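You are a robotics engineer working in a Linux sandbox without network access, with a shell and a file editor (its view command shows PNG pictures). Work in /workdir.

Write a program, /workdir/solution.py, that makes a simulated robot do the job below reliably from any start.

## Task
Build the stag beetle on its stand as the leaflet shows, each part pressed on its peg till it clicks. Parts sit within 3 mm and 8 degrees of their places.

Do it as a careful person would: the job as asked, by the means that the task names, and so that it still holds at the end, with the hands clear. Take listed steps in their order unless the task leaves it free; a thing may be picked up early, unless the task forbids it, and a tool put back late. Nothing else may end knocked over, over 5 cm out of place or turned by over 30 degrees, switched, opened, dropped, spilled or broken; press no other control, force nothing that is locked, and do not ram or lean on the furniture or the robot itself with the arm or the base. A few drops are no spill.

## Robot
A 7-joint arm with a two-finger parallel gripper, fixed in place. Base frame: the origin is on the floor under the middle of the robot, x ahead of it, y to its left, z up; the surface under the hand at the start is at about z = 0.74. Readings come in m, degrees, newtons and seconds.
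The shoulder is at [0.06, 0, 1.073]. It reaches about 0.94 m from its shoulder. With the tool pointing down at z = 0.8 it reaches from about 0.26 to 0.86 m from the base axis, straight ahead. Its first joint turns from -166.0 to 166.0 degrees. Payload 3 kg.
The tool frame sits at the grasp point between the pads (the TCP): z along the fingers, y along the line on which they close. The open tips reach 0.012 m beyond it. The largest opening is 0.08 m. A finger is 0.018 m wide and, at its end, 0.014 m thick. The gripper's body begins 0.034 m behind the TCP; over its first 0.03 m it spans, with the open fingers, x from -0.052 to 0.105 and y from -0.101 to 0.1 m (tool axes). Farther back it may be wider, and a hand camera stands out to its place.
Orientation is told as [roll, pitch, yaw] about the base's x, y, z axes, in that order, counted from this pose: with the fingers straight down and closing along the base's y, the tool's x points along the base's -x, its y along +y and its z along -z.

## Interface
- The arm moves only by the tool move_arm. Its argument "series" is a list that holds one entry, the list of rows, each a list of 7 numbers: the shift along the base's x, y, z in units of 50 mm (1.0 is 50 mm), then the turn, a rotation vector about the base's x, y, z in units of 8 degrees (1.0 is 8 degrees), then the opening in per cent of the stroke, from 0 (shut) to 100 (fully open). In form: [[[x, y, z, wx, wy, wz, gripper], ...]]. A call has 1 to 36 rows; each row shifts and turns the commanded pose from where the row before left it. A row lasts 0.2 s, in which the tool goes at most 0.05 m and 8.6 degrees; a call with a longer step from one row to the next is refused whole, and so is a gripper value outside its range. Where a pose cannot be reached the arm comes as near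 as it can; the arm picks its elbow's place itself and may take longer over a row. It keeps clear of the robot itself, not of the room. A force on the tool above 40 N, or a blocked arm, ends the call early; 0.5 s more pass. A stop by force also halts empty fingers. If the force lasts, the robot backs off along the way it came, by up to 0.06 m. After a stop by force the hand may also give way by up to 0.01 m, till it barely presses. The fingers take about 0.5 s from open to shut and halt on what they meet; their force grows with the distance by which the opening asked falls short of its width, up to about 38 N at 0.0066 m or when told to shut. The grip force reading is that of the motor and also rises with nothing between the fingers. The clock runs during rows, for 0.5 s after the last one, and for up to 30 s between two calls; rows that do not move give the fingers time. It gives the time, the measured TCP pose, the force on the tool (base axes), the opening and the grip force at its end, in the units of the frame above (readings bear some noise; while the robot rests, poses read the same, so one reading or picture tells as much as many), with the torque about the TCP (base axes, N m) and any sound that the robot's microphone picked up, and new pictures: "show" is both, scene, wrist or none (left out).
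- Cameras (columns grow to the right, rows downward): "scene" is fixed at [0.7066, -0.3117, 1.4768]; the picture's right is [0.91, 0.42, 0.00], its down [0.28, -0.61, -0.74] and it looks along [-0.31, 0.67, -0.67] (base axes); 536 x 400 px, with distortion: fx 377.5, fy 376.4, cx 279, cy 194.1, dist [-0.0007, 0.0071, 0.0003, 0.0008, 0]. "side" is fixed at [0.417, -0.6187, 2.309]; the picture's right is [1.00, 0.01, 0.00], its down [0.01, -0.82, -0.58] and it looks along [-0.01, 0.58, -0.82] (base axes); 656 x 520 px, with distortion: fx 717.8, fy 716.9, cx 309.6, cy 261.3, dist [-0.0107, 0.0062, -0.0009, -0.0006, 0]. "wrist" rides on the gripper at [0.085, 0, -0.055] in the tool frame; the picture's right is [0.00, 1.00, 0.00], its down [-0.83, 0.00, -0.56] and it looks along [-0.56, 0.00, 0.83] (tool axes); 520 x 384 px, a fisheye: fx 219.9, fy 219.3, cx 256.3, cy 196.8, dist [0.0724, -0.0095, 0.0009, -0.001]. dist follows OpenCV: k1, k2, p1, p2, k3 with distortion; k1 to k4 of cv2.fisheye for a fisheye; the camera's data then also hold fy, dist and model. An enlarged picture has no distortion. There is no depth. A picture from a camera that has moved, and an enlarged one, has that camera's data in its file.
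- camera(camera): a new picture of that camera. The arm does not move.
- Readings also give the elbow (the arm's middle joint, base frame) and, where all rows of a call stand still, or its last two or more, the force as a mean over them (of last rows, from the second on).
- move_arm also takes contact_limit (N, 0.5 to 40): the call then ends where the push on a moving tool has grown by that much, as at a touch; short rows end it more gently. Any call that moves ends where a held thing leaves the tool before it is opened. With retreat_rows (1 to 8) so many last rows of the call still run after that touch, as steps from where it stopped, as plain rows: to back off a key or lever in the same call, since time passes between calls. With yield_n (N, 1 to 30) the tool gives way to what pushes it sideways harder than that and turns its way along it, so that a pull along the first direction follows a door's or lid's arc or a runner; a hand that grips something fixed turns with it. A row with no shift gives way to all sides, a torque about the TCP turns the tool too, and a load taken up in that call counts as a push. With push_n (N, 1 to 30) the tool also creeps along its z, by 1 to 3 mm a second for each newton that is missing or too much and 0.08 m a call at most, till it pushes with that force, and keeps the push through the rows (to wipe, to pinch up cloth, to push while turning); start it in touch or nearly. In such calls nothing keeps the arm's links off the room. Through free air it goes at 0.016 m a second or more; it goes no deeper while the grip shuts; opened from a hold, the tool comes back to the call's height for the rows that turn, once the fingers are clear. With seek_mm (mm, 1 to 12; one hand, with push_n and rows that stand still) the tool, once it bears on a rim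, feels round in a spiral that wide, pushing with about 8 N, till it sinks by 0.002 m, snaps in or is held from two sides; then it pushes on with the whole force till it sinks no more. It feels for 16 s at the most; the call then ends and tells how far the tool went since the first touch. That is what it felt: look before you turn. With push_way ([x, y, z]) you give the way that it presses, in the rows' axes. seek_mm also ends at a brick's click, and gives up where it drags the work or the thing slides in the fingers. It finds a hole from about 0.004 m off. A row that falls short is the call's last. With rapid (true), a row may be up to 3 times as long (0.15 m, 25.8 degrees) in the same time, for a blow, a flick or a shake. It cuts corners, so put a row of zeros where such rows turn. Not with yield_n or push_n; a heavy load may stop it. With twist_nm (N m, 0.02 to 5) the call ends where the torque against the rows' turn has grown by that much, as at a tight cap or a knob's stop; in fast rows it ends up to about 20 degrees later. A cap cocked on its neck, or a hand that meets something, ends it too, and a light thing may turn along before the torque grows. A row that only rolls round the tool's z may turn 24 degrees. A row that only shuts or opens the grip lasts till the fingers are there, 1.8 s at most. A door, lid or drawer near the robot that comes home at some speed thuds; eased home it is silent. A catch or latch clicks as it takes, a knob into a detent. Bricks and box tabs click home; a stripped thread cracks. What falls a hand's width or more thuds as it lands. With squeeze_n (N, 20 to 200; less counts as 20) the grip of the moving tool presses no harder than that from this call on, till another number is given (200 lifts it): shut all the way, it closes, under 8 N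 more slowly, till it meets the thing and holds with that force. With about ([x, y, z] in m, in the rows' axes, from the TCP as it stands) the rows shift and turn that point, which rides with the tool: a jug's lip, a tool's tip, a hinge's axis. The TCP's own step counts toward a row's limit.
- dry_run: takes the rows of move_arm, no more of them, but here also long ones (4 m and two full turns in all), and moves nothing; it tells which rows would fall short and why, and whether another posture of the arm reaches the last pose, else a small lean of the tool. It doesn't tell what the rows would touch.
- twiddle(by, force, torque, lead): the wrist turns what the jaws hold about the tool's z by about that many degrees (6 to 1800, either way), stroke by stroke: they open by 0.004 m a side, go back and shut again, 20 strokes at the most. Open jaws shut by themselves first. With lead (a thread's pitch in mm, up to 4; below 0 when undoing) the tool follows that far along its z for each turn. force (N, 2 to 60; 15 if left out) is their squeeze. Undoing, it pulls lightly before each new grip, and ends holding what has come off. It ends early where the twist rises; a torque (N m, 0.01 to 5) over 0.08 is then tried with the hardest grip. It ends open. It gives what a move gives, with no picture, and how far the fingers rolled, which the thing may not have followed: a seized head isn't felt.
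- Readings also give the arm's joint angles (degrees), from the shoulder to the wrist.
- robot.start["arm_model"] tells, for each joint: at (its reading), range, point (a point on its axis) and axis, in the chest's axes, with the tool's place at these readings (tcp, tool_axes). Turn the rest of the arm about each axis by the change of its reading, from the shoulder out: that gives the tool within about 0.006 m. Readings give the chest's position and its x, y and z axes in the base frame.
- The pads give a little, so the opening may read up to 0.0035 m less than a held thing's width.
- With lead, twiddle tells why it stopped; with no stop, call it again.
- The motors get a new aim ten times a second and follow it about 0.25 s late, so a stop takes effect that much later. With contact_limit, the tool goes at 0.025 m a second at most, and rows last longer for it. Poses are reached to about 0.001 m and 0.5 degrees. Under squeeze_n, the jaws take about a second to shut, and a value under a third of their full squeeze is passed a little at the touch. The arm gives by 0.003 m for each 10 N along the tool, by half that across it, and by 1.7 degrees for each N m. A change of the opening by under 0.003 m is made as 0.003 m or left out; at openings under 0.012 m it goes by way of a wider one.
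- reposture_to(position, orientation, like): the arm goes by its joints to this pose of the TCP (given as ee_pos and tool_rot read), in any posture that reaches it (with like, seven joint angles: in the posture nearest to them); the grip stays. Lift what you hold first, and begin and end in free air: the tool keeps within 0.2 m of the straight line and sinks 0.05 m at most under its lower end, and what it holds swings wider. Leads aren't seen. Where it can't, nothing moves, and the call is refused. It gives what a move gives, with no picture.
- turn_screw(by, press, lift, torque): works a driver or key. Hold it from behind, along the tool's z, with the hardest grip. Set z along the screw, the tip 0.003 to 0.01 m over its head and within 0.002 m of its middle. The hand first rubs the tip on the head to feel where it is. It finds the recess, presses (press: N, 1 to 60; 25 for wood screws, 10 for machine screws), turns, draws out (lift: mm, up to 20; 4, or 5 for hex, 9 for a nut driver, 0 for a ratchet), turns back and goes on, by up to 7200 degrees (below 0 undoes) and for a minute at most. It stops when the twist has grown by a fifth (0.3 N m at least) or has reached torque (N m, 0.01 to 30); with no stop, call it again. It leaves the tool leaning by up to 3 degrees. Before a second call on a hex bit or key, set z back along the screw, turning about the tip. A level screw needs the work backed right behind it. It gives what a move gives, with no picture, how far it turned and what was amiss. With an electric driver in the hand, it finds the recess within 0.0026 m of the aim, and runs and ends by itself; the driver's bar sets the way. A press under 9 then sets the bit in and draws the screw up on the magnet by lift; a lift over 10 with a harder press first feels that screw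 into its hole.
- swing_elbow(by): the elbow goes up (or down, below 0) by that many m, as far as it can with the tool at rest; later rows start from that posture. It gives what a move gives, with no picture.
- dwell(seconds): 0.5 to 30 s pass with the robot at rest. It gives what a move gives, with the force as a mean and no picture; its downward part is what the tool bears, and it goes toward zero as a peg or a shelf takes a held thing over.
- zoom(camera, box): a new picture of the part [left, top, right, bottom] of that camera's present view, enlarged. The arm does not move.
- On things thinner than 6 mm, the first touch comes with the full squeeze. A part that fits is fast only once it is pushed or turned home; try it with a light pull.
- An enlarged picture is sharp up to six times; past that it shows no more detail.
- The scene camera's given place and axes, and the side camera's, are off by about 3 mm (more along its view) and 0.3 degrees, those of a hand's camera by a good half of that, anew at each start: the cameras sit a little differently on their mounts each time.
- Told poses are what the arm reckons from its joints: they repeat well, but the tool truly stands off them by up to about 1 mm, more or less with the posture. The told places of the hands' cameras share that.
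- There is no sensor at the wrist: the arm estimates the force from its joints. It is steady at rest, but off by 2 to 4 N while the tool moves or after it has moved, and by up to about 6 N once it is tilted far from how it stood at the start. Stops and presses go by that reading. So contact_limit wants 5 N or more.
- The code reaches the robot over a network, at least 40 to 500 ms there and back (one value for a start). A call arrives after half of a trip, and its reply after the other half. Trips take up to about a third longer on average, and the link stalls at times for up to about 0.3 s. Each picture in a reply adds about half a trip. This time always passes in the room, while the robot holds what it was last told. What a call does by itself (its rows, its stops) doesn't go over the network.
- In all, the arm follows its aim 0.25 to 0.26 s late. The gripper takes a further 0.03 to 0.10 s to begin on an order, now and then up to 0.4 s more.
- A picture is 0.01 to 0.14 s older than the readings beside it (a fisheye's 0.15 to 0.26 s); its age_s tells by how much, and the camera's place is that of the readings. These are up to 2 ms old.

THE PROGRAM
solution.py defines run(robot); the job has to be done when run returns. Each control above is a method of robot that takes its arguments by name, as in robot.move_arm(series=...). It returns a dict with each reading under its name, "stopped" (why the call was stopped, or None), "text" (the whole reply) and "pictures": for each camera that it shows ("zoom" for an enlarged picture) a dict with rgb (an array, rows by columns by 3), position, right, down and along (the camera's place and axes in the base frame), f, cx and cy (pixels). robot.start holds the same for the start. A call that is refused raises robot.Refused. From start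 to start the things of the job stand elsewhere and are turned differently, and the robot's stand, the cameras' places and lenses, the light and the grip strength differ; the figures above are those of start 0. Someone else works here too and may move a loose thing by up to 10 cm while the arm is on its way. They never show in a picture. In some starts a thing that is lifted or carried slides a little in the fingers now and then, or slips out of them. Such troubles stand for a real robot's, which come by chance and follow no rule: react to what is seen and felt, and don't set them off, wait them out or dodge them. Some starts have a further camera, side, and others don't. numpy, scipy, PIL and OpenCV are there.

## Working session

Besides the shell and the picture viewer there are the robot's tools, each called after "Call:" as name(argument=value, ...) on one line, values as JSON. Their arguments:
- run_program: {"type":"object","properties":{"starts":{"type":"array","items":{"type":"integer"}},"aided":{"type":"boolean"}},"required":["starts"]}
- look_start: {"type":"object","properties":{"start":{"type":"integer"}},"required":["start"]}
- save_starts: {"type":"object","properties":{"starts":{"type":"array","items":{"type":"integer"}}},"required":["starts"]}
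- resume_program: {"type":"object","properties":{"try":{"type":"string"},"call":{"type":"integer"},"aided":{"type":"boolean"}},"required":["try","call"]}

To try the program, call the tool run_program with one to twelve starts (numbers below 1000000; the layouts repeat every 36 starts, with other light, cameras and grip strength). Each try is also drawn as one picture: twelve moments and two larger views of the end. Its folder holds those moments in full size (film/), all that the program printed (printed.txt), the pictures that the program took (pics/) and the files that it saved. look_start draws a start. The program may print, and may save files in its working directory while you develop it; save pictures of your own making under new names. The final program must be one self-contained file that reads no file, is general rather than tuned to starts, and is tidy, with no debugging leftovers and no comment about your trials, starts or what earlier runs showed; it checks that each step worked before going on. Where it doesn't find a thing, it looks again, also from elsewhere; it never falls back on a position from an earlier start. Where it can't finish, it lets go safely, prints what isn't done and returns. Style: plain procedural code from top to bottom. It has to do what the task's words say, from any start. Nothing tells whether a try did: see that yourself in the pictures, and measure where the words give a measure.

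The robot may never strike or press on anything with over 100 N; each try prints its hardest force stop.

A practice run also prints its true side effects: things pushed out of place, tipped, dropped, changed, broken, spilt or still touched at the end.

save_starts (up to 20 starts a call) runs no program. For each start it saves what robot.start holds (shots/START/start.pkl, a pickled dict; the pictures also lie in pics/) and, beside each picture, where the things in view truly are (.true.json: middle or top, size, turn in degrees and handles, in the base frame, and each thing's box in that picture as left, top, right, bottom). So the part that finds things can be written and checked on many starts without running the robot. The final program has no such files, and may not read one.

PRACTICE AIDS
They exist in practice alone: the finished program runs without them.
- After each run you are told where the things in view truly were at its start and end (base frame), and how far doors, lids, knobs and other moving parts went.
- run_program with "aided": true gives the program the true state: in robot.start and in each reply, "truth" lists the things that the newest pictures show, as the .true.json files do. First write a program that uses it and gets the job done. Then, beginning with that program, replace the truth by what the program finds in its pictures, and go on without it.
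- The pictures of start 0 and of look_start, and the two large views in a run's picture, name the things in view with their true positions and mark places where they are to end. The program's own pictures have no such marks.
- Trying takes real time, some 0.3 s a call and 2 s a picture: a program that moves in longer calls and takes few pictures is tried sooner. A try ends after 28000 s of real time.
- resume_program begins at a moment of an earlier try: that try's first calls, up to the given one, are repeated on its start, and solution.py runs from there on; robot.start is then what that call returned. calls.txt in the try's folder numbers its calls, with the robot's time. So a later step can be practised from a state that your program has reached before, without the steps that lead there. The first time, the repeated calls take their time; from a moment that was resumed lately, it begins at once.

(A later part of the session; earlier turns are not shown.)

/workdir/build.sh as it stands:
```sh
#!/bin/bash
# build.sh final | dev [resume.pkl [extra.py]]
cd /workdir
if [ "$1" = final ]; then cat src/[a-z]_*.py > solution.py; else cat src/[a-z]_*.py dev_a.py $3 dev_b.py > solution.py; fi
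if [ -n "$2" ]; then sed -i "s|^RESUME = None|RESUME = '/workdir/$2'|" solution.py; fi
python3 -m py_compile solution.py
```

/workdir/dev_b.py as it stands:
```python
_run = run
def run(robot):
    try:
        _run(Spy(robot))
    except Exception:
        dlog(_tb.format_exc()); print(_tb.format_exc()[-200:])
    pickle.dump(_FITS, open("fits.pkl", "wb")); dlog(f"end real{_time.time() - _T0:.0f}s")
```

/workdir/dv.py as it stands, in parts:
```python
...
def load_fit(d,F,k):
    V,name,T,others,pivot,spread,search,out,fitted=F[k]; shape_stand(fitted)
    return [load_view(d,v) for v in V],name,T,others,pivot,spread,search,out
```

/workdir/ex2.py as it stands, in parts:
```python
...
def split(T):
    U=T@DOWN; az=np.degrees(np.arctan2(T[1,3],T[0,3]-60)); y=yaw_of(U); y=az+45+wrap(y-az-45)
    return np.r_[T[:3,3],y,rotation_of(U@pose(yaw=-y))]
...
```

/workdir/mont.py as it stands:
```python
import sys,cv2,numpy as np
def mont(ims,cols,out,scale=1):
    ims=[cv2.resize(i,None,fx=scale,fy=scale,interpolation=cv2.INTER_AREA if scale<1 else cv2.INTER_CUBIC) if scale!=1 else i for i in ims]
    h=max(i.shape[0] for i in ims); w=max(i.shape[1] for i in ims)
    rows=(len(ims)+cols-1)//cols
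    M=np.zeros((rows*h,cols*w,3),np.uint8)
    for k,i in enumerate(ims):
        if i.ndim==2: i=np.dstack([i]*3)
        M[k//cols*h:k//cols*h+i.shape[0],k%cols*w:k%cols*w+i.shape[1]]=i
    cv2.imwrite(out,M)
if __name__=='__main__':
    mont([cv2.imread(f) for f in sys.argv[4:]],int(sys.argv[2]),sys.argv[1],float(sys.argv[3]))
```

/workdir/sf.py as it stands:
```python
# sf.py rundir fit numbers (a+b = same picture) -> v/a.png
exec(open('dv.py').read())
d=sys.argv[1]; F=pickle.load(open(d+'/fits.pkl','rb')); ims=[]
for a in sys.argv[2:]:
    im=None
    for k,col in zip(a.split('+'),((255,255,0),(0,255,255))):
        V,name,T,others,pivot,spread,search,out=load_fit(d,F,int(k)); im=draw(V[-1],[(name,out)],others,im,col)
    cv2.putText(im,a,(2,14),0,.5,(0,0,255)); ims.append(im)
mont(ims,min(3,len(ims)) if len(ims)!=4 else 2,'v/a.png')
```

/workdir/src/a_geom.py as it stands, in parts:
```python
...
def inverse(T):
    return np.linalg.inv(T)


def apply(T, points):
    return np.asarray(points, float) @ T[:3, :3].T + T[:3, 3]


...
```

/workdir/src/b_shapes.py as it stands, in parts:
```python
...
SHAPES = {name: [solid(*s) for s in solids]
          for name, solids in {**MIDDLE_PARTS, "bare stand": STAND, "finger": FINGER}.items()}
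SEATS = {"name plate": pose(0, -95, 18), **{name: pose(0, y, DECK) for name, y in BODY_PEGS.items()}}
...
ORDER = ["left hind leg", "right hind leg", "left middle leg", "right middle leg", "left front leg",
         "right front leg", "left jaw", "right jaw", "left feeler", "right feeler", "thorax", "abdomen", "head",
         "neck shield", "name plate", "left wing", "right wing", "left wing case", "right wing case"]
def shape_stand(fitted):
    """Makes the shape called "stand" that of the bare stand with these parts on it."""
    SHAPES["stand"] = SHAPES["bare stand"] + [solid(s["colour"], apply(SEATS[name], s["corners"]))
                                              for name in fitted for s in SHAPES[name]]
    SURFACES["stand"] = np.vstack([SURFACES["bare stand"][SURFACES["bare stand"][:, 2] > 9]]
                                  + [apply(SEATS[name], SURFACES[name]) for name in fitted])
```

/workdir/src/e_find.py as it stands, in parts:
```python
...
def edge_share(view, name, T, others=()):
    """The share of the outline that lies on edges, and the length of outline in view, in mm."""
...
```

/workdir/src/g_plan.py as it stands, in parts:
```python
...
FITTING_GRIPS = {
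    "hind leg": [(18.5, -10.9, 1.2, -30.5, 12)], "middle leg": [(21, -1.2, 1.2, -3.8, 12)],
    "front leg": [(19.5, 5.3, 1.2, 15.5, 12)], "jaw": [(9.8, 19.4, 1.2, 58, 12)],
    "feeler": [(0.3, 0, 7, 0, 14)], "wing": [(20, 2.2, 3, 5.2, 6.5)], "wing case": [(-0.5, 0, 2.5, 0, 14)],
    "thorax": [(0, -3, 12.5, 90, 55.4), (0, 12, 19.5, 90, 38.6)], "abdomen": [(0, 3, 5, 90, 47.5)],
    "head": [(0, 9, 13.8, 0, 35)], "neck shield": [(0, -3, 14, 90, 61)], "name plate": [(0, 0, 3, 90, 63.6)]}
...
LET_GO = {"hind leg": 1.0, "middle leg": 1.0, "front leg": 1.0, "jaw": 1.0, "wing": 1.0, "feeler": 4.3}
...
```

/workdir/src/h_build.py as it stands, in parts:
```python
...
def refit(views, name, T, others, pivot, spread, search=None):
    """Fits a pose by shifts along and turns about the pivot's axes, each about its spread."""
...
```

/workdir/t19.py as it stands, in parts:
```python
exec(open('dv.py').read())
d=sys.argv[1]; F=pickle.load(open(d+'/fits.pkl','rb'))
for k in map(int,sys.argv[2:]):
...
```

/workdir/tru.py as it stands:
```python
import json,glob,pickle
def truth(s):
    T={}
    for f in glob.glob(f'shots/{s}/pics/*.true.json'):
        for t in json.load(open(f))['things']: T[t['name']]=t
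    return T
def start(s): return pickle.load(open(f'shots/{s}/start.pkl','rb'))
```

```bash
cd /workdir && python3 tr.py runs/030_start2 235 264 -f | grep -v "fit.*stand"; echo; python3 tr.py runs/030_start4 255 262 -f; echo; python3 tr.py runs/030_start3 316 334 -f | grep -v "fit.*stand"
```

```text
#235  take_hold<pick_up r7 c8 t456 p[650.8,125.5,752.4] F[1,0,2] w20.9
#236  take_hold<pick_up r1 t457 p[650.8,125.5,752.5] F[1,0,1] w14.5
#237  rise<pick_up r1 t458 p[651,125.4,782.7] F[0,0,-1] w14.5
#238  travel<lower_onto_peg r25 t464 p[472.6,463.6,836.7] F[0,1,1] w14.5 q[21,35,27,110,-24,39,-127]
    fit95 right jaw [0.05,0.59,0] [-0,0,-0.1] share 0.70
    sight True rel[3.3,0.8,47.9][0.1,0,0.4] grip[0.5,1.4,0.1][-0,-0.2,0]
#240  lower_onto_peg<set_in_place r3 c8 t467 p[472.1,465.3,804.2] F[1,-1,1] w14.5
    fit97 right jaw [-0.01,0.38,-0] [0,-0,0.2] share 0.60
    fit98 right jaw [0.35,0.07,0.14] [-0,-1.4,-0.6] share 0.63
    sight True rel[1.9,1.8,15.4][0.1,0,0.2] grip[0.5,1.8,0.1][-0,-0.2,0.2]
#242  wiggle_down<lower_onto_peg r5 c6 t470 p[470.1,465.8,800.5] F[0,-0,0] w14.5
#243  wiggle_down<lower_onto_peg r3 c6 t472 p[470.1,465.9,799.2] F[0,-0,1] w14.5
#244  wiggle_down<lower_onto_peg r3 c6 t473 p[470.8,464.9,799.3] F[0,-0,1] w14.5
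#245  wiggle_down<lower_onto_peg r30 c12 t480 p[469.6,465.3,792.9] F[-3,-3,2] w14.5
    fit102 right jaw [0.7,0.02,0] [-0,-3.4,1.7] share 0.56
    fit103 right jaw [2.42,-0.32,-0.63] [0.2,-4.5,0.3] share 0.62
    sight True rel[-0.8,-0.5,5.5][-3.1,1.8,-1.5] grip[1.5,1.8,0.1][-0,-3.6,1.9]
#247  set_in_place<work_on r6 c6 t483 p[469.6,464.6,787.8] F[-3,-6,4] w14.2
#248  rise<set_in_place r1 t484 p[469.8,464.5,787.7] F[0,-1,-0] w21.2
#249  rise<set_in_place r1 t485 p[470.5,466,819.3] F[-0,0,0] w21.2
== right jaw real482s lost[] call249
    fit106 right jaw [0.18,-0.8,0.75] [3.9,1.2,-0] share 0.14
  NOT SEEN ON PEG
#251  fasten<work_on r1 t487 p[470.7,465.9,819.9] F[0,0,0] w0.0
#252  travel<press_with_fingertips r2 t489 p[451.3,457.6,825.1] F[1,0,-0] w0.0 q[21,34,28,114,-26,37,-126]
#253  press_with_fingertips<fasten r3 c8 t490 p[451.3,457.4,809.9] F[1,-0,-1] w0.0
#254  press<press_with_fingertips r12 c30 t494 p[451.2,457.1,797.5] F[1,-1,2] w0.0
#255  press<press_with_fingertips r5 c30 t496 p[451.2,457.1,797.5] F[-0,-2,7] w0.0
#256  press<press_with_fingertips r5 c30 t497 p[451.1,457.1,797.5] F[1,-2,11] w0.0
#257  press<press_with_fingertips r5 c30 t499 p[451.1,457.1,797.5] F[-1,-4,17] w0.0
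#258  press<press_with_fingertips r5 c30 t501 p[451.1,457.1,797.5] F[-2,-5,22] w0.0
#259  press<press_with_fingertips r5 c30 t503 p[451.1,457.1,797.5] F[-2,-4,27] w0.0
#260  press<press_with_fingertips r5 c30 t504 p[451.1,457.1,797.5] F[-4,-6,32] w0.0
#261  press<press_with_fingertips r2 t506 p[454,457.7,799.5] F[1,0,-1] w0.0
#262  rise<press_with_fingertips r1 t507 p[453.8,457.9,832.2] F[0,-1,-0] w0.0
== right jaw real501s lost[] call262
    fit108 right jaw [0.49,1.2,-1.14] [-4.8,2.3,-0] share 0.13
  NOT SEEN ON PEG
#264  fasten<work_on r1 t509 p[453.8,458,832.1] F[0,-0,-0] w0.0
== right jaw real503s lost['right jaw'] call264

#255  travel<close_in r22 t536 p[618,179.5,810.5] F[-1,1,0] w21.0 q[47,34,-29,117,29,34,55]
    fit101 right jaw [-0.25,-0.45,0] [-0,0,-0.4] share 0.76
#257  close_in<take_hold r3 c8 t540 p[618,180.1,771] F[-2,0,1] w21.0
    fit102 right jaw [-0.64,-0.15,0.35] [0,-0,0.5] share 0.81
    fit103 right jaw [-0.75,-0.04,0] [0,-0,0.8] share 0.81
#259  take_hold<pick_up r7 c8 t543 p[619.4,179.4,753.6] F[-2,-0,1] w21.0
#260  take_hold<pick_up r1 t544 p[619.7,179.5,756] F[-3,-0,3] w11.5 STOP stopped in row 1: the force on the tool passed its limit at 40 N (the 
#261  rise<pick_up r1 t545 p[619.9,179.1,783.8] F[-2,1,-2] w11.5
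#262  travel<lower_onto_peg r13 t549 p[482.3,392.7,835] F[-1,-1,-1] w11.5 q[56,26,-13,121,11,33,25]

#316  take_hold<pick_up r1 t646 p[134.2,811.9,766] F[-0,0,2] w55.1
#317  rise<pick_up r1 t647 p[133.9,811.7,796.3] F[0,0,1] w55.1 [thorax (133,814,790,28,0)]
#318  travel<lower_onto_peg r16 t651 p[331,395.4,849.2] F[-0,-1,0] w55.1 q[40,12,9,148,-40,4,43] [thorax (333,397,843,-45,0)]
    fit141 thorax [-0.38,1.33,-0] [-0,-0,-0.3] share 0.71
    sight True rel[-6.7,-1.2,47.8][0.1,-0.3,0.3] grip[0.1,0.7,-0.1][-0.2,-0.1,-0.2]
#320  lower_onto_peg<set_in_place r3 c8 t654 p[334.5,391.9,819.4] F[0,1,1] w55.1 [thorax (337,394,813,-45,0)]
    fit143 thorax [0.85,-0.1,-0] [-0,0,-0.5] share 0.69
    sight True rel[-1.6,-1.7,17.7][0.1,-0.4,0.7] grip[1,0.6,-0.1][-0.2,-0.1,-0.7]
#322  wiggle_down<lower_onto_peg r5 c6 t658 p[335.9,391.9,815.6] F[1,1,1] w55.1 [thorax (338,393,809,-45,1)]
#323  wiggle_down<lower_onto_peg r3 c6 t659 p[336,391.7,814.6] F[1,1,2] w55.1
#324  wiggle_down<lower_onto_peg r3 c6 t661 p[335.7,392.5,813.7] F[1,1,2] w55.1 [thorax (338,394,807,-45,1)]
#325  wiggle_down<lower_onto_peg r32 c12 t664 p[336.2,392.1,812.3] F[1,1,2] w55.1 CONTACT12
    fit147 thorax [-1.04,0.07,-0] [0,-0,0.3] share 0.67
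    sight True rel[-0.7,0.1,10.9][-0.3,0.3,-0.6] grip[-0.1,0.7,-0.1][-0.2,-0.1,-0.4]
#327  lower_onto_peg<set_in_place r6 t667 p[335.8,391.2,846.4] F[1,-0,1] w55.1 [thorax (338,393,840,-45,1)]
    fit149 thorax [1.64,-0.51,0] [-0,6,0.2] share 0.72
    sight True rel[-0.2,-4.5,44.4][-6.2,0.4,-0.2] grip[0.9,0.2,-0][-0.2,5.9,-0.2]
#329  lower_onto_peg<set_in_place r3 c8 t670 p[332.9,391.5,813.2] F[0,1,0] w55.1 CONTACT2 [thorax (335,394,807,-45,2)]
  LOWER FAILED
#330  rise<put_back r1 t672 p[334.4,390.4,838.4] F[0,0,0] w55.1 [thorax (337,393,833,-45,2)]
#331  travel<lay_down r17 t676 p[135.7,810.7,793.1] F[0,-0,0] w55.1 q[62,72,37,58,-34,45,-24] [thorax (135,813,787,28,4)]
#332  lay_down<put_back r1 c6 t678 p[135.7,811,771.6] F[0,0,1] w55.1 [thorax (134,814,766,28,4)]
#333  lay_down<put_back r4 c6 t680 p[135.8,811.7,767] F[-0,0,2] w55.1 [thorax (135,814,761,28,4)]
#334  rise<lay_down r1 t681 p[135.7,811.7,767] F[-0,0,2] w65.1 [thorax (134,814,759,28,0)]
```

```bash
cd /workdir && python3 tr.py runs/030_start1 44 70 | cut -c1-150; python3 - <<'E'
import glob,cv2,os
from mont import mont
f=sorted(glob.glob('runs/030_start2/pics/*_zoom.png'),key=lambda f:int(os.path.basename(f).split('_')[0]))
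f={int(os.path.basename(x).split('_')[0]):x for x in f}
k=[n for n in f if 244<=n<=270]; print(k)
mont([cv2.resize(cv2.imread(f[n]),(400,400)) for n in k[:6]],3,'v/a.png')
E
```

```text
#44  take_hold<pick_up r6 c8 t85 p[461,214.4,754.4] F[-1,-0,0] w20.8
#45  take_hold<pick_up r1 t86 p[461,214.4,754.4] F[-1,-0,0] w11.2
#46  rise<pick_up r1 t87 p[460.9,213.9,784.3] F[-2,-2,-1] w11.2 [left hind leg (436,242,776,-121,0)]
#47  travel<lower_onto_peg r9 t90 p[528.3,113.7,835.4] F[-1,-1,-0] w11.2 q[-9,15,20,140,-13,25,-99] [left hind leg (492,124,827,-87,0)]
    sight True rel[0,0.2,44.9][-0,0,0.3] grip[1,-0.2,0.7][-0,-0,0.1]
#49  lower_onto_peg<set_in_place r3 c8 t92 p[529,114.1,803.8] F[-1,-1,0] w11.2 [left hind leg (493,125,795,-88,0)]
    sight True rel[-0.3,0.7,13.3][-0,0,0.2] grip[1.3,-0,0.7][-0,-0,-0.1]
#51  wiggle_down<lower_onto_peg r4 c6 t94 p[528.4,115.1,801.2] F[-1,-1,-0] w11.2 [left hind leg (492,125,792,-88,0)]
#52  wiggle_down<lower_onto_peg r3 c6 t95 p[528.1,113.7,800.2] F[-1,-1,-1] w11.2
#53  wiggle_down<lower_onto_peg r30 c12 t102 p[528.2,113.7,793.4] F[-1,-1,-0] w11.2 [left hind leg (492,124,782,-87,5)]
    sight True rel[0.4,0.2,5.9][3,-5.2,0.4] grip[-0.1,-0.1,0.6][-0,6,-0.5]
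#55  lower_onto_peg<set_in_place r6 t104 p[529.8,114,834.5] F[-1,-1,-1] w11.2 [left hind leg (493,125,827,-88,1)]
    sight True rel[-1.3,1.3,44.4][-0.5,0.6,0.3] grip[-0.2,-0.4,0.6][0,5.2,-0.9]
#57  lower_onto_peg<set_in_place r3 c8 t107 p[529.9,113.7,802.7] F[-0,-1,-0] w11.2 [left hind leg (493,125,795,-88,0)]
    sight True rel[-0.6,0.9,12.7][-0.3,0.2,0.1] grip[-0,0,0.6][0,5.2,-1.1]
#59  wiggle_down<lower_onto_peg r3 c6 t109 p[528.9,113,801.3] F[-1,-1,-1] w11.2 [left hind leg (492,125,793,-88,0)]
#60  wiggle_down<lower_onto_peg r3 c6 t110 p[528.9,113,800] F[-1,-1,-1] w11.2
#61  wiggle_down<lower_onto_peg r30 c12 t116 p[528.9,113.1,793] F[-1,-1,-0] w11.2 [left hind leg (492,125,783,-88,5)]
    sight True rel[0.3,0.1,5.7][2.9,-5.4,-0.1] grip[-1.2,0,0.6][-0,11.6,-0.9]
#63  lower_onto_peg<set_in_place r6 t119 p[530.3,113.2,833.9] F[-1,-1,1] w11.2 [left hind leg (493,125,827,-88,1)]
    sight True rel[-1.1,1,43.9][-0.5,1.1,-0.1] grip[-0.9,-0.1,0.6][-0,10.4,-0.8]
#65  lower_onto_peg<set_in_place r3 c8 t121 p[530.5,113.4,802.4] F[-1,-0,-0] w11.2 [left hind leg (493,126,795,-88,0)]
    sight True rel[-1.1,1.2,12.7][-0.2,0.2,-0.2] grip[-0.7,0,0.6][-0,10.4,-0.9]
#67  wiggle_down<lower_onto_peg r4 c6 t123 p[528.9,113.6,800.9] F[-1,-1,0] w11.2 [left hind leg (492,126,793,-88,0)]
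#68  wiggle_down<lower_onto_peg r3 c6 t124 p[528.7,113.6,799.7] F[-1,-0,-0] w11.2
#69  wiggle_down<lower_onto_peg r30 c12 t131 p[528.5,113.3,793.8] F[1,-1,2] w11.5 [left hind leg (491,125,783,-88,6)]
    sight True rel[-0.5,-0.6,7.3][3.6,-6.5,-0.3] grip[-2.1,-0.2,0.8][-0.1,18.1,-0.7]
[246, 248, 254, 258, 269]
```

View /workdir/v/a.png

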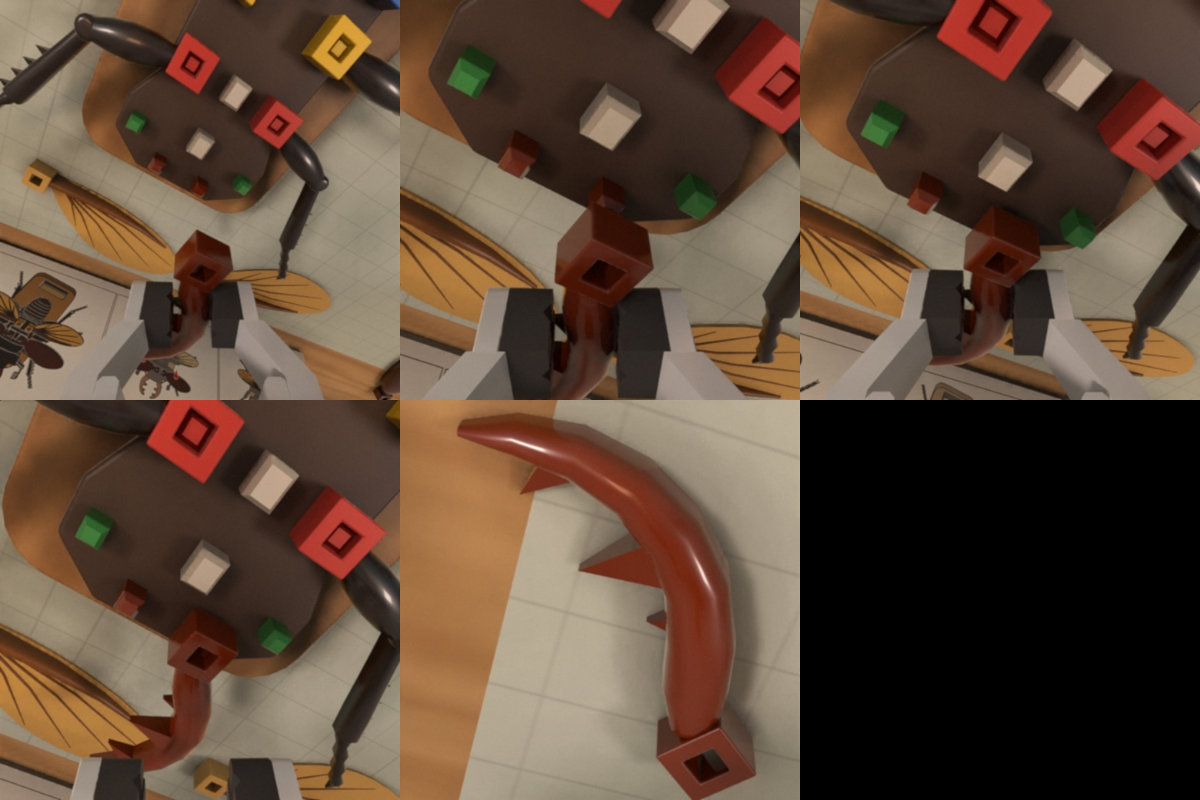

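```bash
cd /workdir && python3 sf.py runs/030_start2 94 97+99 103+104 106 108 && python3 - <<'E'
import cv2
a=cv2.imread('/workdir/v/a.png'); cv2.imwrite('/workdir/v/a.png',cv2.resize(a,None,fx=.8,fy=.8,interpolation=cv2.INTER_AREA))
E
```

```text
(no output)
```

View /workdir/v/a.png

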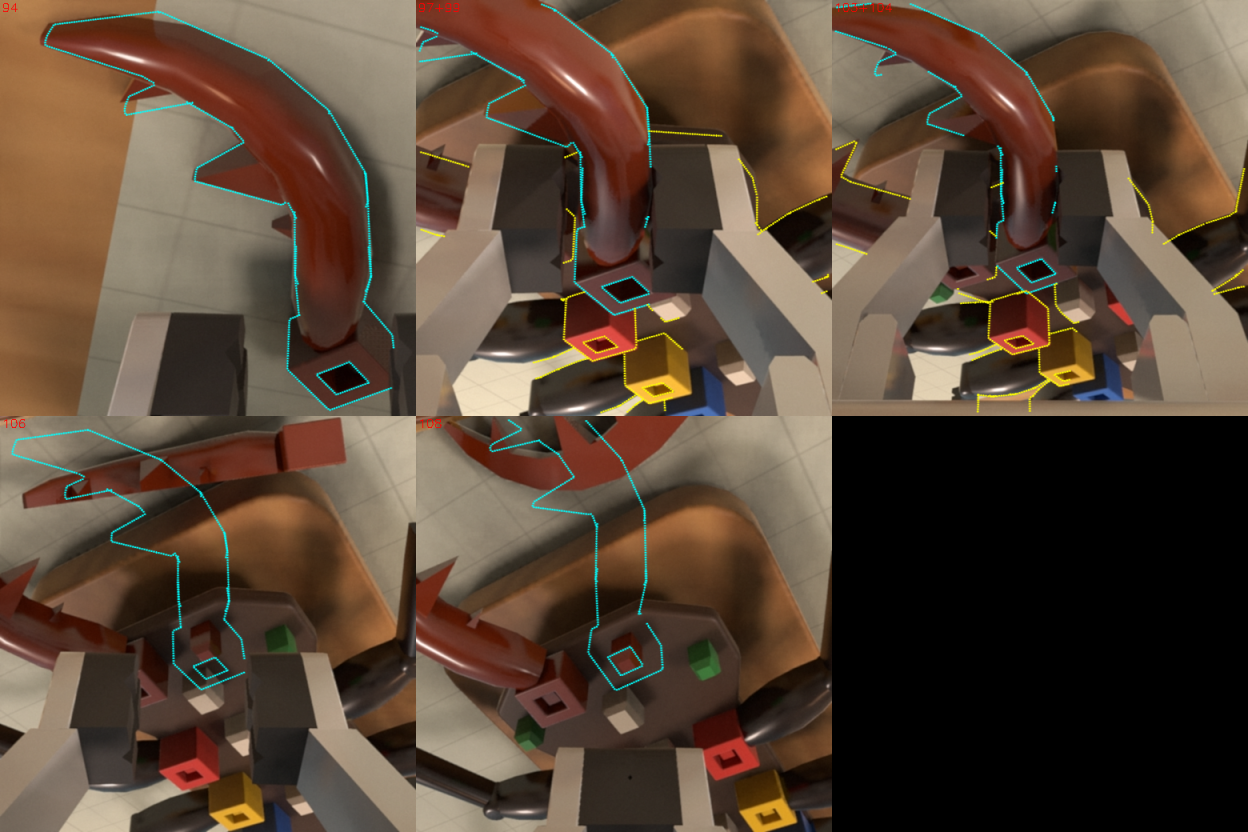

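```bash
cd /workdir
cat > ex9.py <<'E'

FITTING_GRIPS.update({"hind leg": [(-3.5, 0, 7, 0, 14)], "middle leg": [(-1, 0, 7, 0, 14)], "front leg": [(-2, 0, 7, 0, 14)], "jaw": [(0, -2.5, 7, 90, 14)]})
LET_GO.update({"hind leg": 4.3, "middle leg": 4.3, "front leg": 5.0, "jaw": 4.3})
del ORDER[8:]
E
./build.sh dev runs/030_start1/job30.pkl ex9.py
```

```text
(no output)
```

Call:
resume_program(try="030_start1", call=30, aided=true)

```text
start 1: the program ran to its end; ended at 437 s after 233 calls; force stops 0; side effects: beetle front right is still touched; picture: runs/031_start1/film.png
truly, at the start (base frame, m): beetle stand middle [0.554, 0.075, 0.762], turned -87.0 degrees; beetle abdomen middle [0.54, -0.321, 0.751], turned 115.0 degrees; beetle thorax middle [0.717, 0.478, 0.759], turned 34.0 degrees; neck shield middle [0.759, -0.225, 0.754], turned 147.0 degrees; beetle head middle [0.46, 0.542, 0.752], turned -69.0 degrees; name plate middle [0.456, -0.36, 0.747], turned 2.0 degrees; left front leg middle [0.579, 0.221, 0.746], turned -86.0 degrees; left middle leg middle [0.45, 0.27, 0.746], turned -73.0 degrees; left hind leg middle [0.437, 0.243, 0.746], turned -121.0 degrees; left jaw middle [0.498, 0.438, 0.746], turned -9.0 degrees; left feeler middle [0.617, 0.398, 0.746], turned -82.0 degrees; left wing middle [0.675, 0.224, 0.745], turned -92.0 degrees; left wing case middle [0.733, 0.384, 0.748], turned -7.0 degrees; right front leg middle [0.568, -0.043, 0.746], turned -90.0 degrees; right middle leg middle [0.447, -0.174, 0.746], turned -96.0 degrees; right hind leg middle [0.445, -0.086, 0.746], turned -54.0 degrees
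truly, at the end (base frame, m): beetle stand middle [0.548, 0.075, 0.762], turned -88.0 degrees; beetle abdomen middle [0.54, -0.321, 0.751], turned 115.0 degrees; beetle thorax middle [0.717, 0.478, 0.759], turned 34.0 degrees; neck shield middle [0.759, -0.225, 0.754], turned 147.0 degrees; beetle head middle [0.46, 0.542, 0.752], turned -69.0 degrees; name plate middle [0.456, -0.36, 0.747], turned 2.0 degrees; left front leg middle [0.627, 0.131, 0.782], turned -88.0 degrees; left middle leg middle [0.541, 0.139, 0.782], turned -88.0 degrees; left hind leg middle [0.493, 0.123, 0.782], turned -87.0 degrees; left jaw middle [0.498, 0.438, 0.746], turned -9.0 degrees; left feeler middle [0.617, 0.398, 0.746], turned -82.0 degrees; left wing middle [0.675, 0.224, 0.745], turned -92.0 degrees; left wing case middle [0.733, 0.384, 0.748], turned -7.0 degrees; right front leg middle [0.633, 0.026, 0.838], turned -88.0 degrees; right middle leg middle [0.545, 0.01, 0.782], turned -88.0 degrees; right hind leg middle [0.497, 0.022, 0.782], turned -89.0 degrees
Not fitted: right front leg, left jaw, right jaw
```

```bash
cd /workdir && python3 tr.py runs/031_start1 -a | cut -c1-400; grep -A1 "rise<set_in_place" runs/031_start1/trace.txt | grep "rise<" | cut -c1-150
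```

```text
left hind leg #30: take(stand h90 l0) take(h180 l0) rel[-0.2,0.4,4.2] | snap23
right hind leg #66: take(h0 l0) rel[-0.1,-0.3,3.7] | snap21
left middle leg #92: take(h180 l0) rel[0.1,0.3,3.8] | snap23
right middle leg #120: take(right front leg h0 l8) relocate right front leg True |132 take(h0 l0) rel[0.4,0.1,5.0] | snap21
left front leg #160: take(h115 l0) relocate left front leg True |172 take(h180 l0) rel[1.0,0.8,7.1] rel[0.8,0.4,6.9] rel[0.3,0.4,5.3] | snap21
right front leg #218: take(h0 l0) rel[1.2,0.8,6.9] rel[1.3,0.9,6.8] rel[1.8,1.2,6.9] rel[0.1,1.0,6.4] LOWER FAILED TRAVEL FAILED TRAVEL FAILED
end real389s
#56  rise<set_in_place r1 t82 p[541.2,91.1,799.2] F[-2.0,-1.0,-1.0] w23.0 [left hind leg (492,124,778,-88,6)]
#57  rise<set_in_place r1 t83 p[541.0,91.3,830.9] F[-0.0,-0.0,-2.0] w23.0
#82  rise<set_in_place r1 t126 p[541.4,59.6,799.4] F[-0.0,-0.0,-1.0] w23.0 [right hind leg (496,22,783,-88,0)]
#83  rise<set_in_place r1 t127 p[541.4,59.6,832.1] F[-2.0,-1.0,-1.0] w23.0
#109  rise<set_in_place r1 t173 p[565.1,95.5,799.6] F[-1.0,-1.0,-1.0] w23.0 [left middle leg (539,140,780,-87,5)]
#110  rise<set_in_place r1 t174 p[564.6,95.6,831.1] F[-1.0,-1.0,-1.0] w23.0
#150  rise<set_in_place r1 t242 p[566.4,56.7,800.2] F[-1.0,1.0,-1.0] w23.0 [right middle leg (545,10,783,-88,0)]
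#151  rise<set_in_place r1 t242 p[565.7,56.6,831.8] F[-0.0,0.0,-1.0] w23.0
#208  rise<set_in_place r1 t339 p[597.7,94.0,800.6] F[-1.0,-0.0,0.0] w23.0 [left front leg (627,131,779,-87,6)]
#209  rise<set_in_place r1 t340 p[597.9,93.4,831.8] F[-1.0,0.0,-0.0] w23.0
```

```bash
cd /workdir && python3 tr.py runs/031_start1 222 245 -f | cut -c1-150; grep "fit.*stand" runs/031_start1/trace.txt | tail -18 | head -6 | cut -c1-20
```

```text
    fit91 right front leg [0.5,-0.19,-0.71] [0,-0,-0.2] share 0.83
    fit92 right front leg [0.1,-0.14,-0] [0,-0,-0.1] share 0.83
#223  take_hold<pick_up r7 c8 t365 p[478,-62.3,760.2] F[-1,-0,0] w23.0
#224  take_hold<pick_up r1 t366 p[478,-62.3,760.3] F[-1,-0,0] w13.1
#225  rise<pick_up r1 t367 p[477.2,-62.3,789.8] F[0,-0,-1] w13.1 [right front leg (519,-85,775,-72,0)]
#226  travel<lower_onto_peg r12 t370 p[601.1,56,845.2] F[-1,-1,-1] w13.1 q[18,21,-12,128,8,31,88] [right front leg (634,22,831,-89,0)]
    fit93 right front leg [0.11,1.15,-0] [-0,-0,0.8] share 0.88
    fit94 stand [-0.42,0.11,0] [-0,0,0] share 0.77
    sight True rel[2.5,3.3,48.7][0,-0,-1] grip[1.5,0,1.4][0.1,-0,0.6]
#228  lower_onto_peg<set_in_place r3 c8 t373 p[600.5,56,813.2] F[-0,-2,-2] w13.1 [right front leg (634,23,799,-88,0)]
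    fit95 right front leg [-0.41,-0.11,-0] [0,0,0.2] share 0.89
    fit96 stand [0.11,-0.01,0] [0,-0,-0] share 0.86
    sight True rel[2.8,2.6,16.7][0,0,-0.2] grip[1.1,-0.1,1.4][0.1,0,0.9]
    fit97 stand [-0.18,0.01,0.21] [0,-0,-0] share 0.87
    fit98 stand [-0.07,0,0] [0,-0,-0] share 0.86
#230  wiggle_down<lower_onto_peg r5 c6 t376 p[599.5,58,809.6] F[-0,-1,-1] w13.1 [right front leg (633,25,795,-88,0)]
#231  wiggle_down<lower_onto_peg r3 c6 t377 p[599.7,57.9,808.8] F[-0,-1,-1] w13.1
#232  wiggle_down<lower_onto_peg r3 c6 t378 p[599.7,57.9,808.7] F[-0,-1,-1] w13.1
#233  wiggle_down<lower_onto_peg r29 c12 t385 p[598.6,57.6,803.4] F[-2,2,0] w13.1 [right front leg (632,24,789,-88,0)]
    fit99 right front leg [-0.33,0.12,-0] [0,0.5,-0.2] share 0.87
    fit100 stand [0.17,0.01,0] [0,0,0] share 0.77
    sight True rel[1.2,0.8,6.9][-0,0.5,-0] grip[0.7,0.1,1.3][0.1,0.5,0.7]
#235  lower_onto_peg<set_in_place r6 t387 p[600.4,56.6,845.4] F[-2,-0,-1] w13.1 [right front leg (634,23,831,-88,1)]
    fit101 right front leg [0.57,-0.22,0] [0,-0.5,-0.4] share 0.89
    fit102 stand [-0.1,-0.15,0] [0,-0,0] share 0.79
    sight True rel[2.2,2.5,48.9][-0.1,-0.6,0.4] grip[1.3,-0.2,1.4][0.1,-0,0.3]
#237  lower_onto_peg<set_in_place r3 c8 t390 p[599.9,56.3,813.2] F[-0,-1,-1] w13.1 [right front leg (633,23,799,-88,0)]
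    fit103 right front leg [-0.23,-0.09,-0] [0,0,0.3] share 0.90
    fit104 stand [0.08,-0.06,0] [0,-0,-0] share 0.86
    sight True rel[2.4,2,16.7][-0,-0.1,-0.2] grip[1.1,-0.3,1.4][0.1,-0,0.5]
    fit105 stand [-0.14,0.01,0.16] [0,-0,-0] share 0.87
    fit106 stand [-0.06,0.01,0] [0,-0,-0] share 0.86
#239  wiggle_down<lower_onto_peg r5 c6 t393 p[599.5,57.7,809.2] F[-1,-1,-1] w13.1 [right front leg (633,24,795,-88,0)]
#240  wiggle_down<lower_onto_peg r3 c6 t394 p[599.4,57.8,808.4] F[-1,-0,-1] w13.1
#241  wiggle_down<lower_onto_peg r3 c6 t395 p[599.4,57.8,808.4] F[-0,-0,-1] w13.1
#242  wiggle_down<lower_onto_peg r29 c12 t402 p[598.8,57.7,803.4] F[-2,-0,-0] w13.1 [right front leg (632,24,789,-88,1)]
    fit107 right front leg [-0.28,0.08,-0] [0,0.5,-0.2] share 0.88
    fit108 stand [-0.18,0.09,0] [0,0,-0] share 0.78
    sight True rel[1.3,0.9,6.8][-0,0.5,0] grip[0.7,-0.2,1.3][0.1,0.5,0.4]
#244  lower_onto_peg<set_in_place r6 t404 p[600.2,57.2,845.4] F[-1,-1,-1] w13.1 [right front leg (634,24,831,-88,1)]
    fit109 right front leg [0.49,0.13,0] [0,-0.3,-0.4] share 0.88
    fit110 stand [0.13,0.05,0] [0,-0,0] share 0.78
    sight True rel[1.6,2.4,48.8][-0,-0.6,0.4] grip[1.3,-0.1,1.3][0.1,0.1,-0]
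    fit97 stand [-0.
    fit98 stand [-0.
    fit100 stand [0.
    fit102 stand [-0
    fit104 stand [0.
    fit105 stand [-0
```

```bash
cd /workdir; for r in 031_start1 030_start1 030_start3 030_start4; do echo $r; grep "sight " runs/$r/trace.txt | sed 's/.*rel\[\([^]]*\)\].*/\1/' | awk -F, '$3>10 && $3<20 {printf "(%s %s %s) ",$1,$2,$3}'; echo; done; grep -v "^ *$" runs/031_start1/calls.txt | sed -n '228,231p' | cut -c1-400; grep -h "STOP" runs/030_start4/trace.txt | head -3 | cut -c1-300
```

```text
031_start1
(-0.8 1.1 13.6) (-0.4 1.0 13.4) (-0.2 0.8 15.4) (2.0 1.3 16.4) (2.6 2.3 15.9) (2.7 3.2 16.2) (2.6 2.7 16.6) (2.8 2.6 16.7) (2.4 2.0 16.7) (2.1 2.7 16.6) (2.6 2.8 17.1) 
030_start1
(-0.3 0.7 13.3) (-0.6 0.9 12.7) (-1.1 1.2 12.7) (-0.8 1.4 12.1) (-0.5 0.8 11.4) (-1.7 1.0 13.6) (0.6 -1.0 13.3) (0.5 -1.8 13.0) (0.2 -1.2 13.2) (0.9 -1.7 13.3) (0.7 -1.5 12.5) (-0.8 -0.9 14.4) (-1.1 -1.6 14.2) (-0.7 -0.4 13.5) (-0.2 -1.1 14.4) (-0.5 0.2 16.6) (-0.9 -1.2 17.1) (-0.0 -0.4 16.3) 
030_start3
(-0.6 -0.9 12.1) (0.3 -0.3 12.3) (-0.5 -0.6 13.4) (-0.7 -0.8 13.6) (-0.0 -1.8 14.2) (0.2 0.4 13.0) (-0.2 0.4 13.0) (0.3 -0.7 14.0) (0.3 -1.1 14.8) (-0.9 -0.6 12.9) (-0.2 -1.0 14.4) (-1.6 -1.7 17.7) (-0.7 0.1 10.9) (1.2 0.5 15.0) (0.5 -1.2 15.0) (0.3 0.1 15.4) (0.0 0.0 15.4) (0.7 1.1 10.9) (1.4 -0.6 14.4) (0.1 -1.3 13.9) (-0.2 -1.3 14.5) (0.8 0.3 14.3) 
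030_start4
(1.2 -1.7 16.3) (0.4 -0.8 15.9) (-0.9 -0.1 13.2) (-0.0 -1.1 14.3) (-0.7 0.1 13.6) (-0.4 0.7 14.5) (-1.7 1.1 13.9) (0.4 0.2 10.6) (2.1 -0.4 10.9) (2.7 0.0 11.1) (2.0 0.2 14.2) (3.2 0.3 14.2) (-0.3 0.2 15.0) (-1.2 0.2 15.0) (-2.2 0.0 13.6) (0.8 0.5 10.8) (-0.4 -0.2 13.9) (-0.6 -1.0 12.7) (-0.4 1.2 13.7) 
228 373.2 s move_arm
229 373.4 s zoom
230 375.9 s move_arm
231 377.1 s move_arm
#75  set_in_place<work_on r5 c6 t165 p[396.8,296.4,793.0] F[-2.0,-0.0,1.0] w11.2 STOP stopped in row 5: the force on the tool changed by as much as was aske [right hind leg (378,262,783,-49,0)]
#129  rise<pick_up r1 t281 p[721.5,314.7,786.0] F[-2.0,-0.0,0.0] w0.0 STOP stopped in row 1: the held thing left the tool; the commanded pose is  [right middle leg (694,303,746,-60,0)]
#159  set_in_place<work_on r4 c6 t347 p[424.1,315.1,791.2] F[-2.0,0.0,-1.0] w11.2 STOP stopped in row 4: the force on the tool changed by as much as was aske [right middle leg (423,282,783,-50,0)]
```

```bash
cd /workdir && cat > t20.py <<'E'
# offsets of fitted parts / thorax pegs against the bare stand + legs, from logged sights
exec(open('dv.py').read())
res={}
SHAPES['wingpegs']=SHAPES['thorax'][3:5]; SHAPES['casepegs']=SHAPES['thorax'][5:7]; SHAPES['thbody']=SHAPES['thorax'][:3]
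for d in sys.argv[1:]:
    F=pickle.load(open(d+'/fits.pkl','rb'))
    for k,f in enumerate(F):
        if f[1]!='stand' or len(f[0])>1 or 'thorax' not in f[8] or f[6] is None or f[6][0]<3: continue
        V,name,T,others,pivot,spread,search,out=load_fit(d,F,k); v=V[-1]; fitted=f[8]
        late=[n for n in fitted if ORDER.index(n)>=10]; shape_stand(ORDER[:10])
        scene={n:out@SEATS[n] for n in late}; S=refit([v],'stand',out,list(scene.items()),pivot,(2,2,.01,.01,.01,1))
        sh,ln=edge_share(v,'stand',S,list(scene.items())+v['fingers'])
        if sh<.6: continue
        for n in late+['wingpegs','casepegs','thbody']:
            P=S@SEATS.get(n,SEATS['thorax']); o=[('stand',S)]+[(m,S@SEATS[m]) for m in late if m!=n and (m!='thorax' or n in SEATS)]
            if n not in SEATS: o+=[(m,P) for m in ('wingpegs','casepegs','thbody') if m!=n]
            if edge_share(v,n,P,o+v['fingers'])[1]<40: continue
            U=refit([v],n,P,o,P,(2,2,.01,.01,.01,.5),(2,2,0,0,0,0)); s=edge_share(v,n,U,o+v['fingers'])[0]
            eye=apply(inverse(P),v['pose'][:3,3])
            if s>.55: res.setdefault(n,[]).append([*(inverse(P)@U)[:2,3],eye[0]/eye[2],eye[1]/eye[2]])
for n,r in res.items():
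    r=np.array(r); A=np.zeros((2*len(r),3)); A[0::2,0]=1; A[1::2,1]=1; A[0::2,2]=-r[:,2]; A[1::2,2]=-r[:,3]
    x=np.linalg.lstsq(np.vstack([A,[0,0,.5]]),np.r_[r[:,:2].ravel(),0],rcond=None)[0]
    print(n,len(r),'median',np.median(r[:,:2],0).round(2),'sd',r[:,:2].std(0).round(2),'xyz',x.round(2))
E
python3 t20.py runs/029_start0 runs/030_start3 runs/030_start4 runs/030_start1; for r in runs/029_start0 runs/030_start[134]; do python3 tr.py $r -a | grep "^thorax\|^abd\|^head\|^neck\|^name\|wing" | sed 's/^\([a-z ]*\) #.*take(\(h[0-9-]*\)[^)]*).* rel\(\[[^]]*\]\).*/\1 \2 \3/' | cut -c1-50; done | sort | tr '\n' ';'
```

```text
abdomen h270 [0.1,-1.4,2.2];abdomen h270 [0.4,-0.8,2.7];abdomen h90 [0.2,-0.9,2.4];head h0 [0.1,0.5,6.3];head h0 [0.2,0.6,6.1];head h0 [0.5,0.3,6.2];head h180 [0.5,0.9,6.0];left wing case h180 [0.0,0.2,2.5];left wing case h180 [0.4,0.5,3.1];left wing case h180 [0.5,0.4,3.6];left wing h175 [0.0,0.2,2.7];left wing h175 [0.5,0.2,3.4];left wing h175 [0.6,-0.3,2.9];name plate h270 [-0.0,0.4,1.1];name plate h270 [-0.1,1.0,1.2];name plate h90 [0.8,0.8,1.0];neck shield #458: relocate neck shield False;neck shield h90 [-0.1,0.0,2.3];neck shield h90 [-0.2,0.6,2.6];neck shield h90 [0.7,-0.0,4.8];right wing case #558: take(h0 l0) look HOLD FAILED;right wing case h0 [-0.0,-0.0,2.9];right wing case h180 [1.6,0.4,4.2];right wing h5 [-0.1,0.2,2.9];right wing h5 [-0.1,0.2,3.0];right wing h5 [-0.4,-0.4,3.1];thorax h90 [-0.0,1.2,1.9];thorax h90 [0.0,1.5,3.6];thorax h90 [0.3,0.9,1.7];Traceback (most recent call last):
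  File "/workdir/t20.py", line 17, in <module>
    if edge_share(v,n,P,o+v['fingers'])[1]<40: continue
       ~~~~~~~~~~^^^^^^^^^^^^^^^^^^^^^^
  File "/workdir/src/e_find.py", line 63, in edge_share
    scale = view["f"] / np.linalg.norm(apply(T, middle_of(name)) - view["pose"][:3, 3])
                                                ~~~~~~~~~^^^^^^
  File "/workdir/src/e_find.py", line 37, in middle_of
    return (SURFACES[name].max(0) + SURFACES[name].min(0)) / 2
            ~~~~~~~~^^^^^^
KeyError: 'wingpegs'
```

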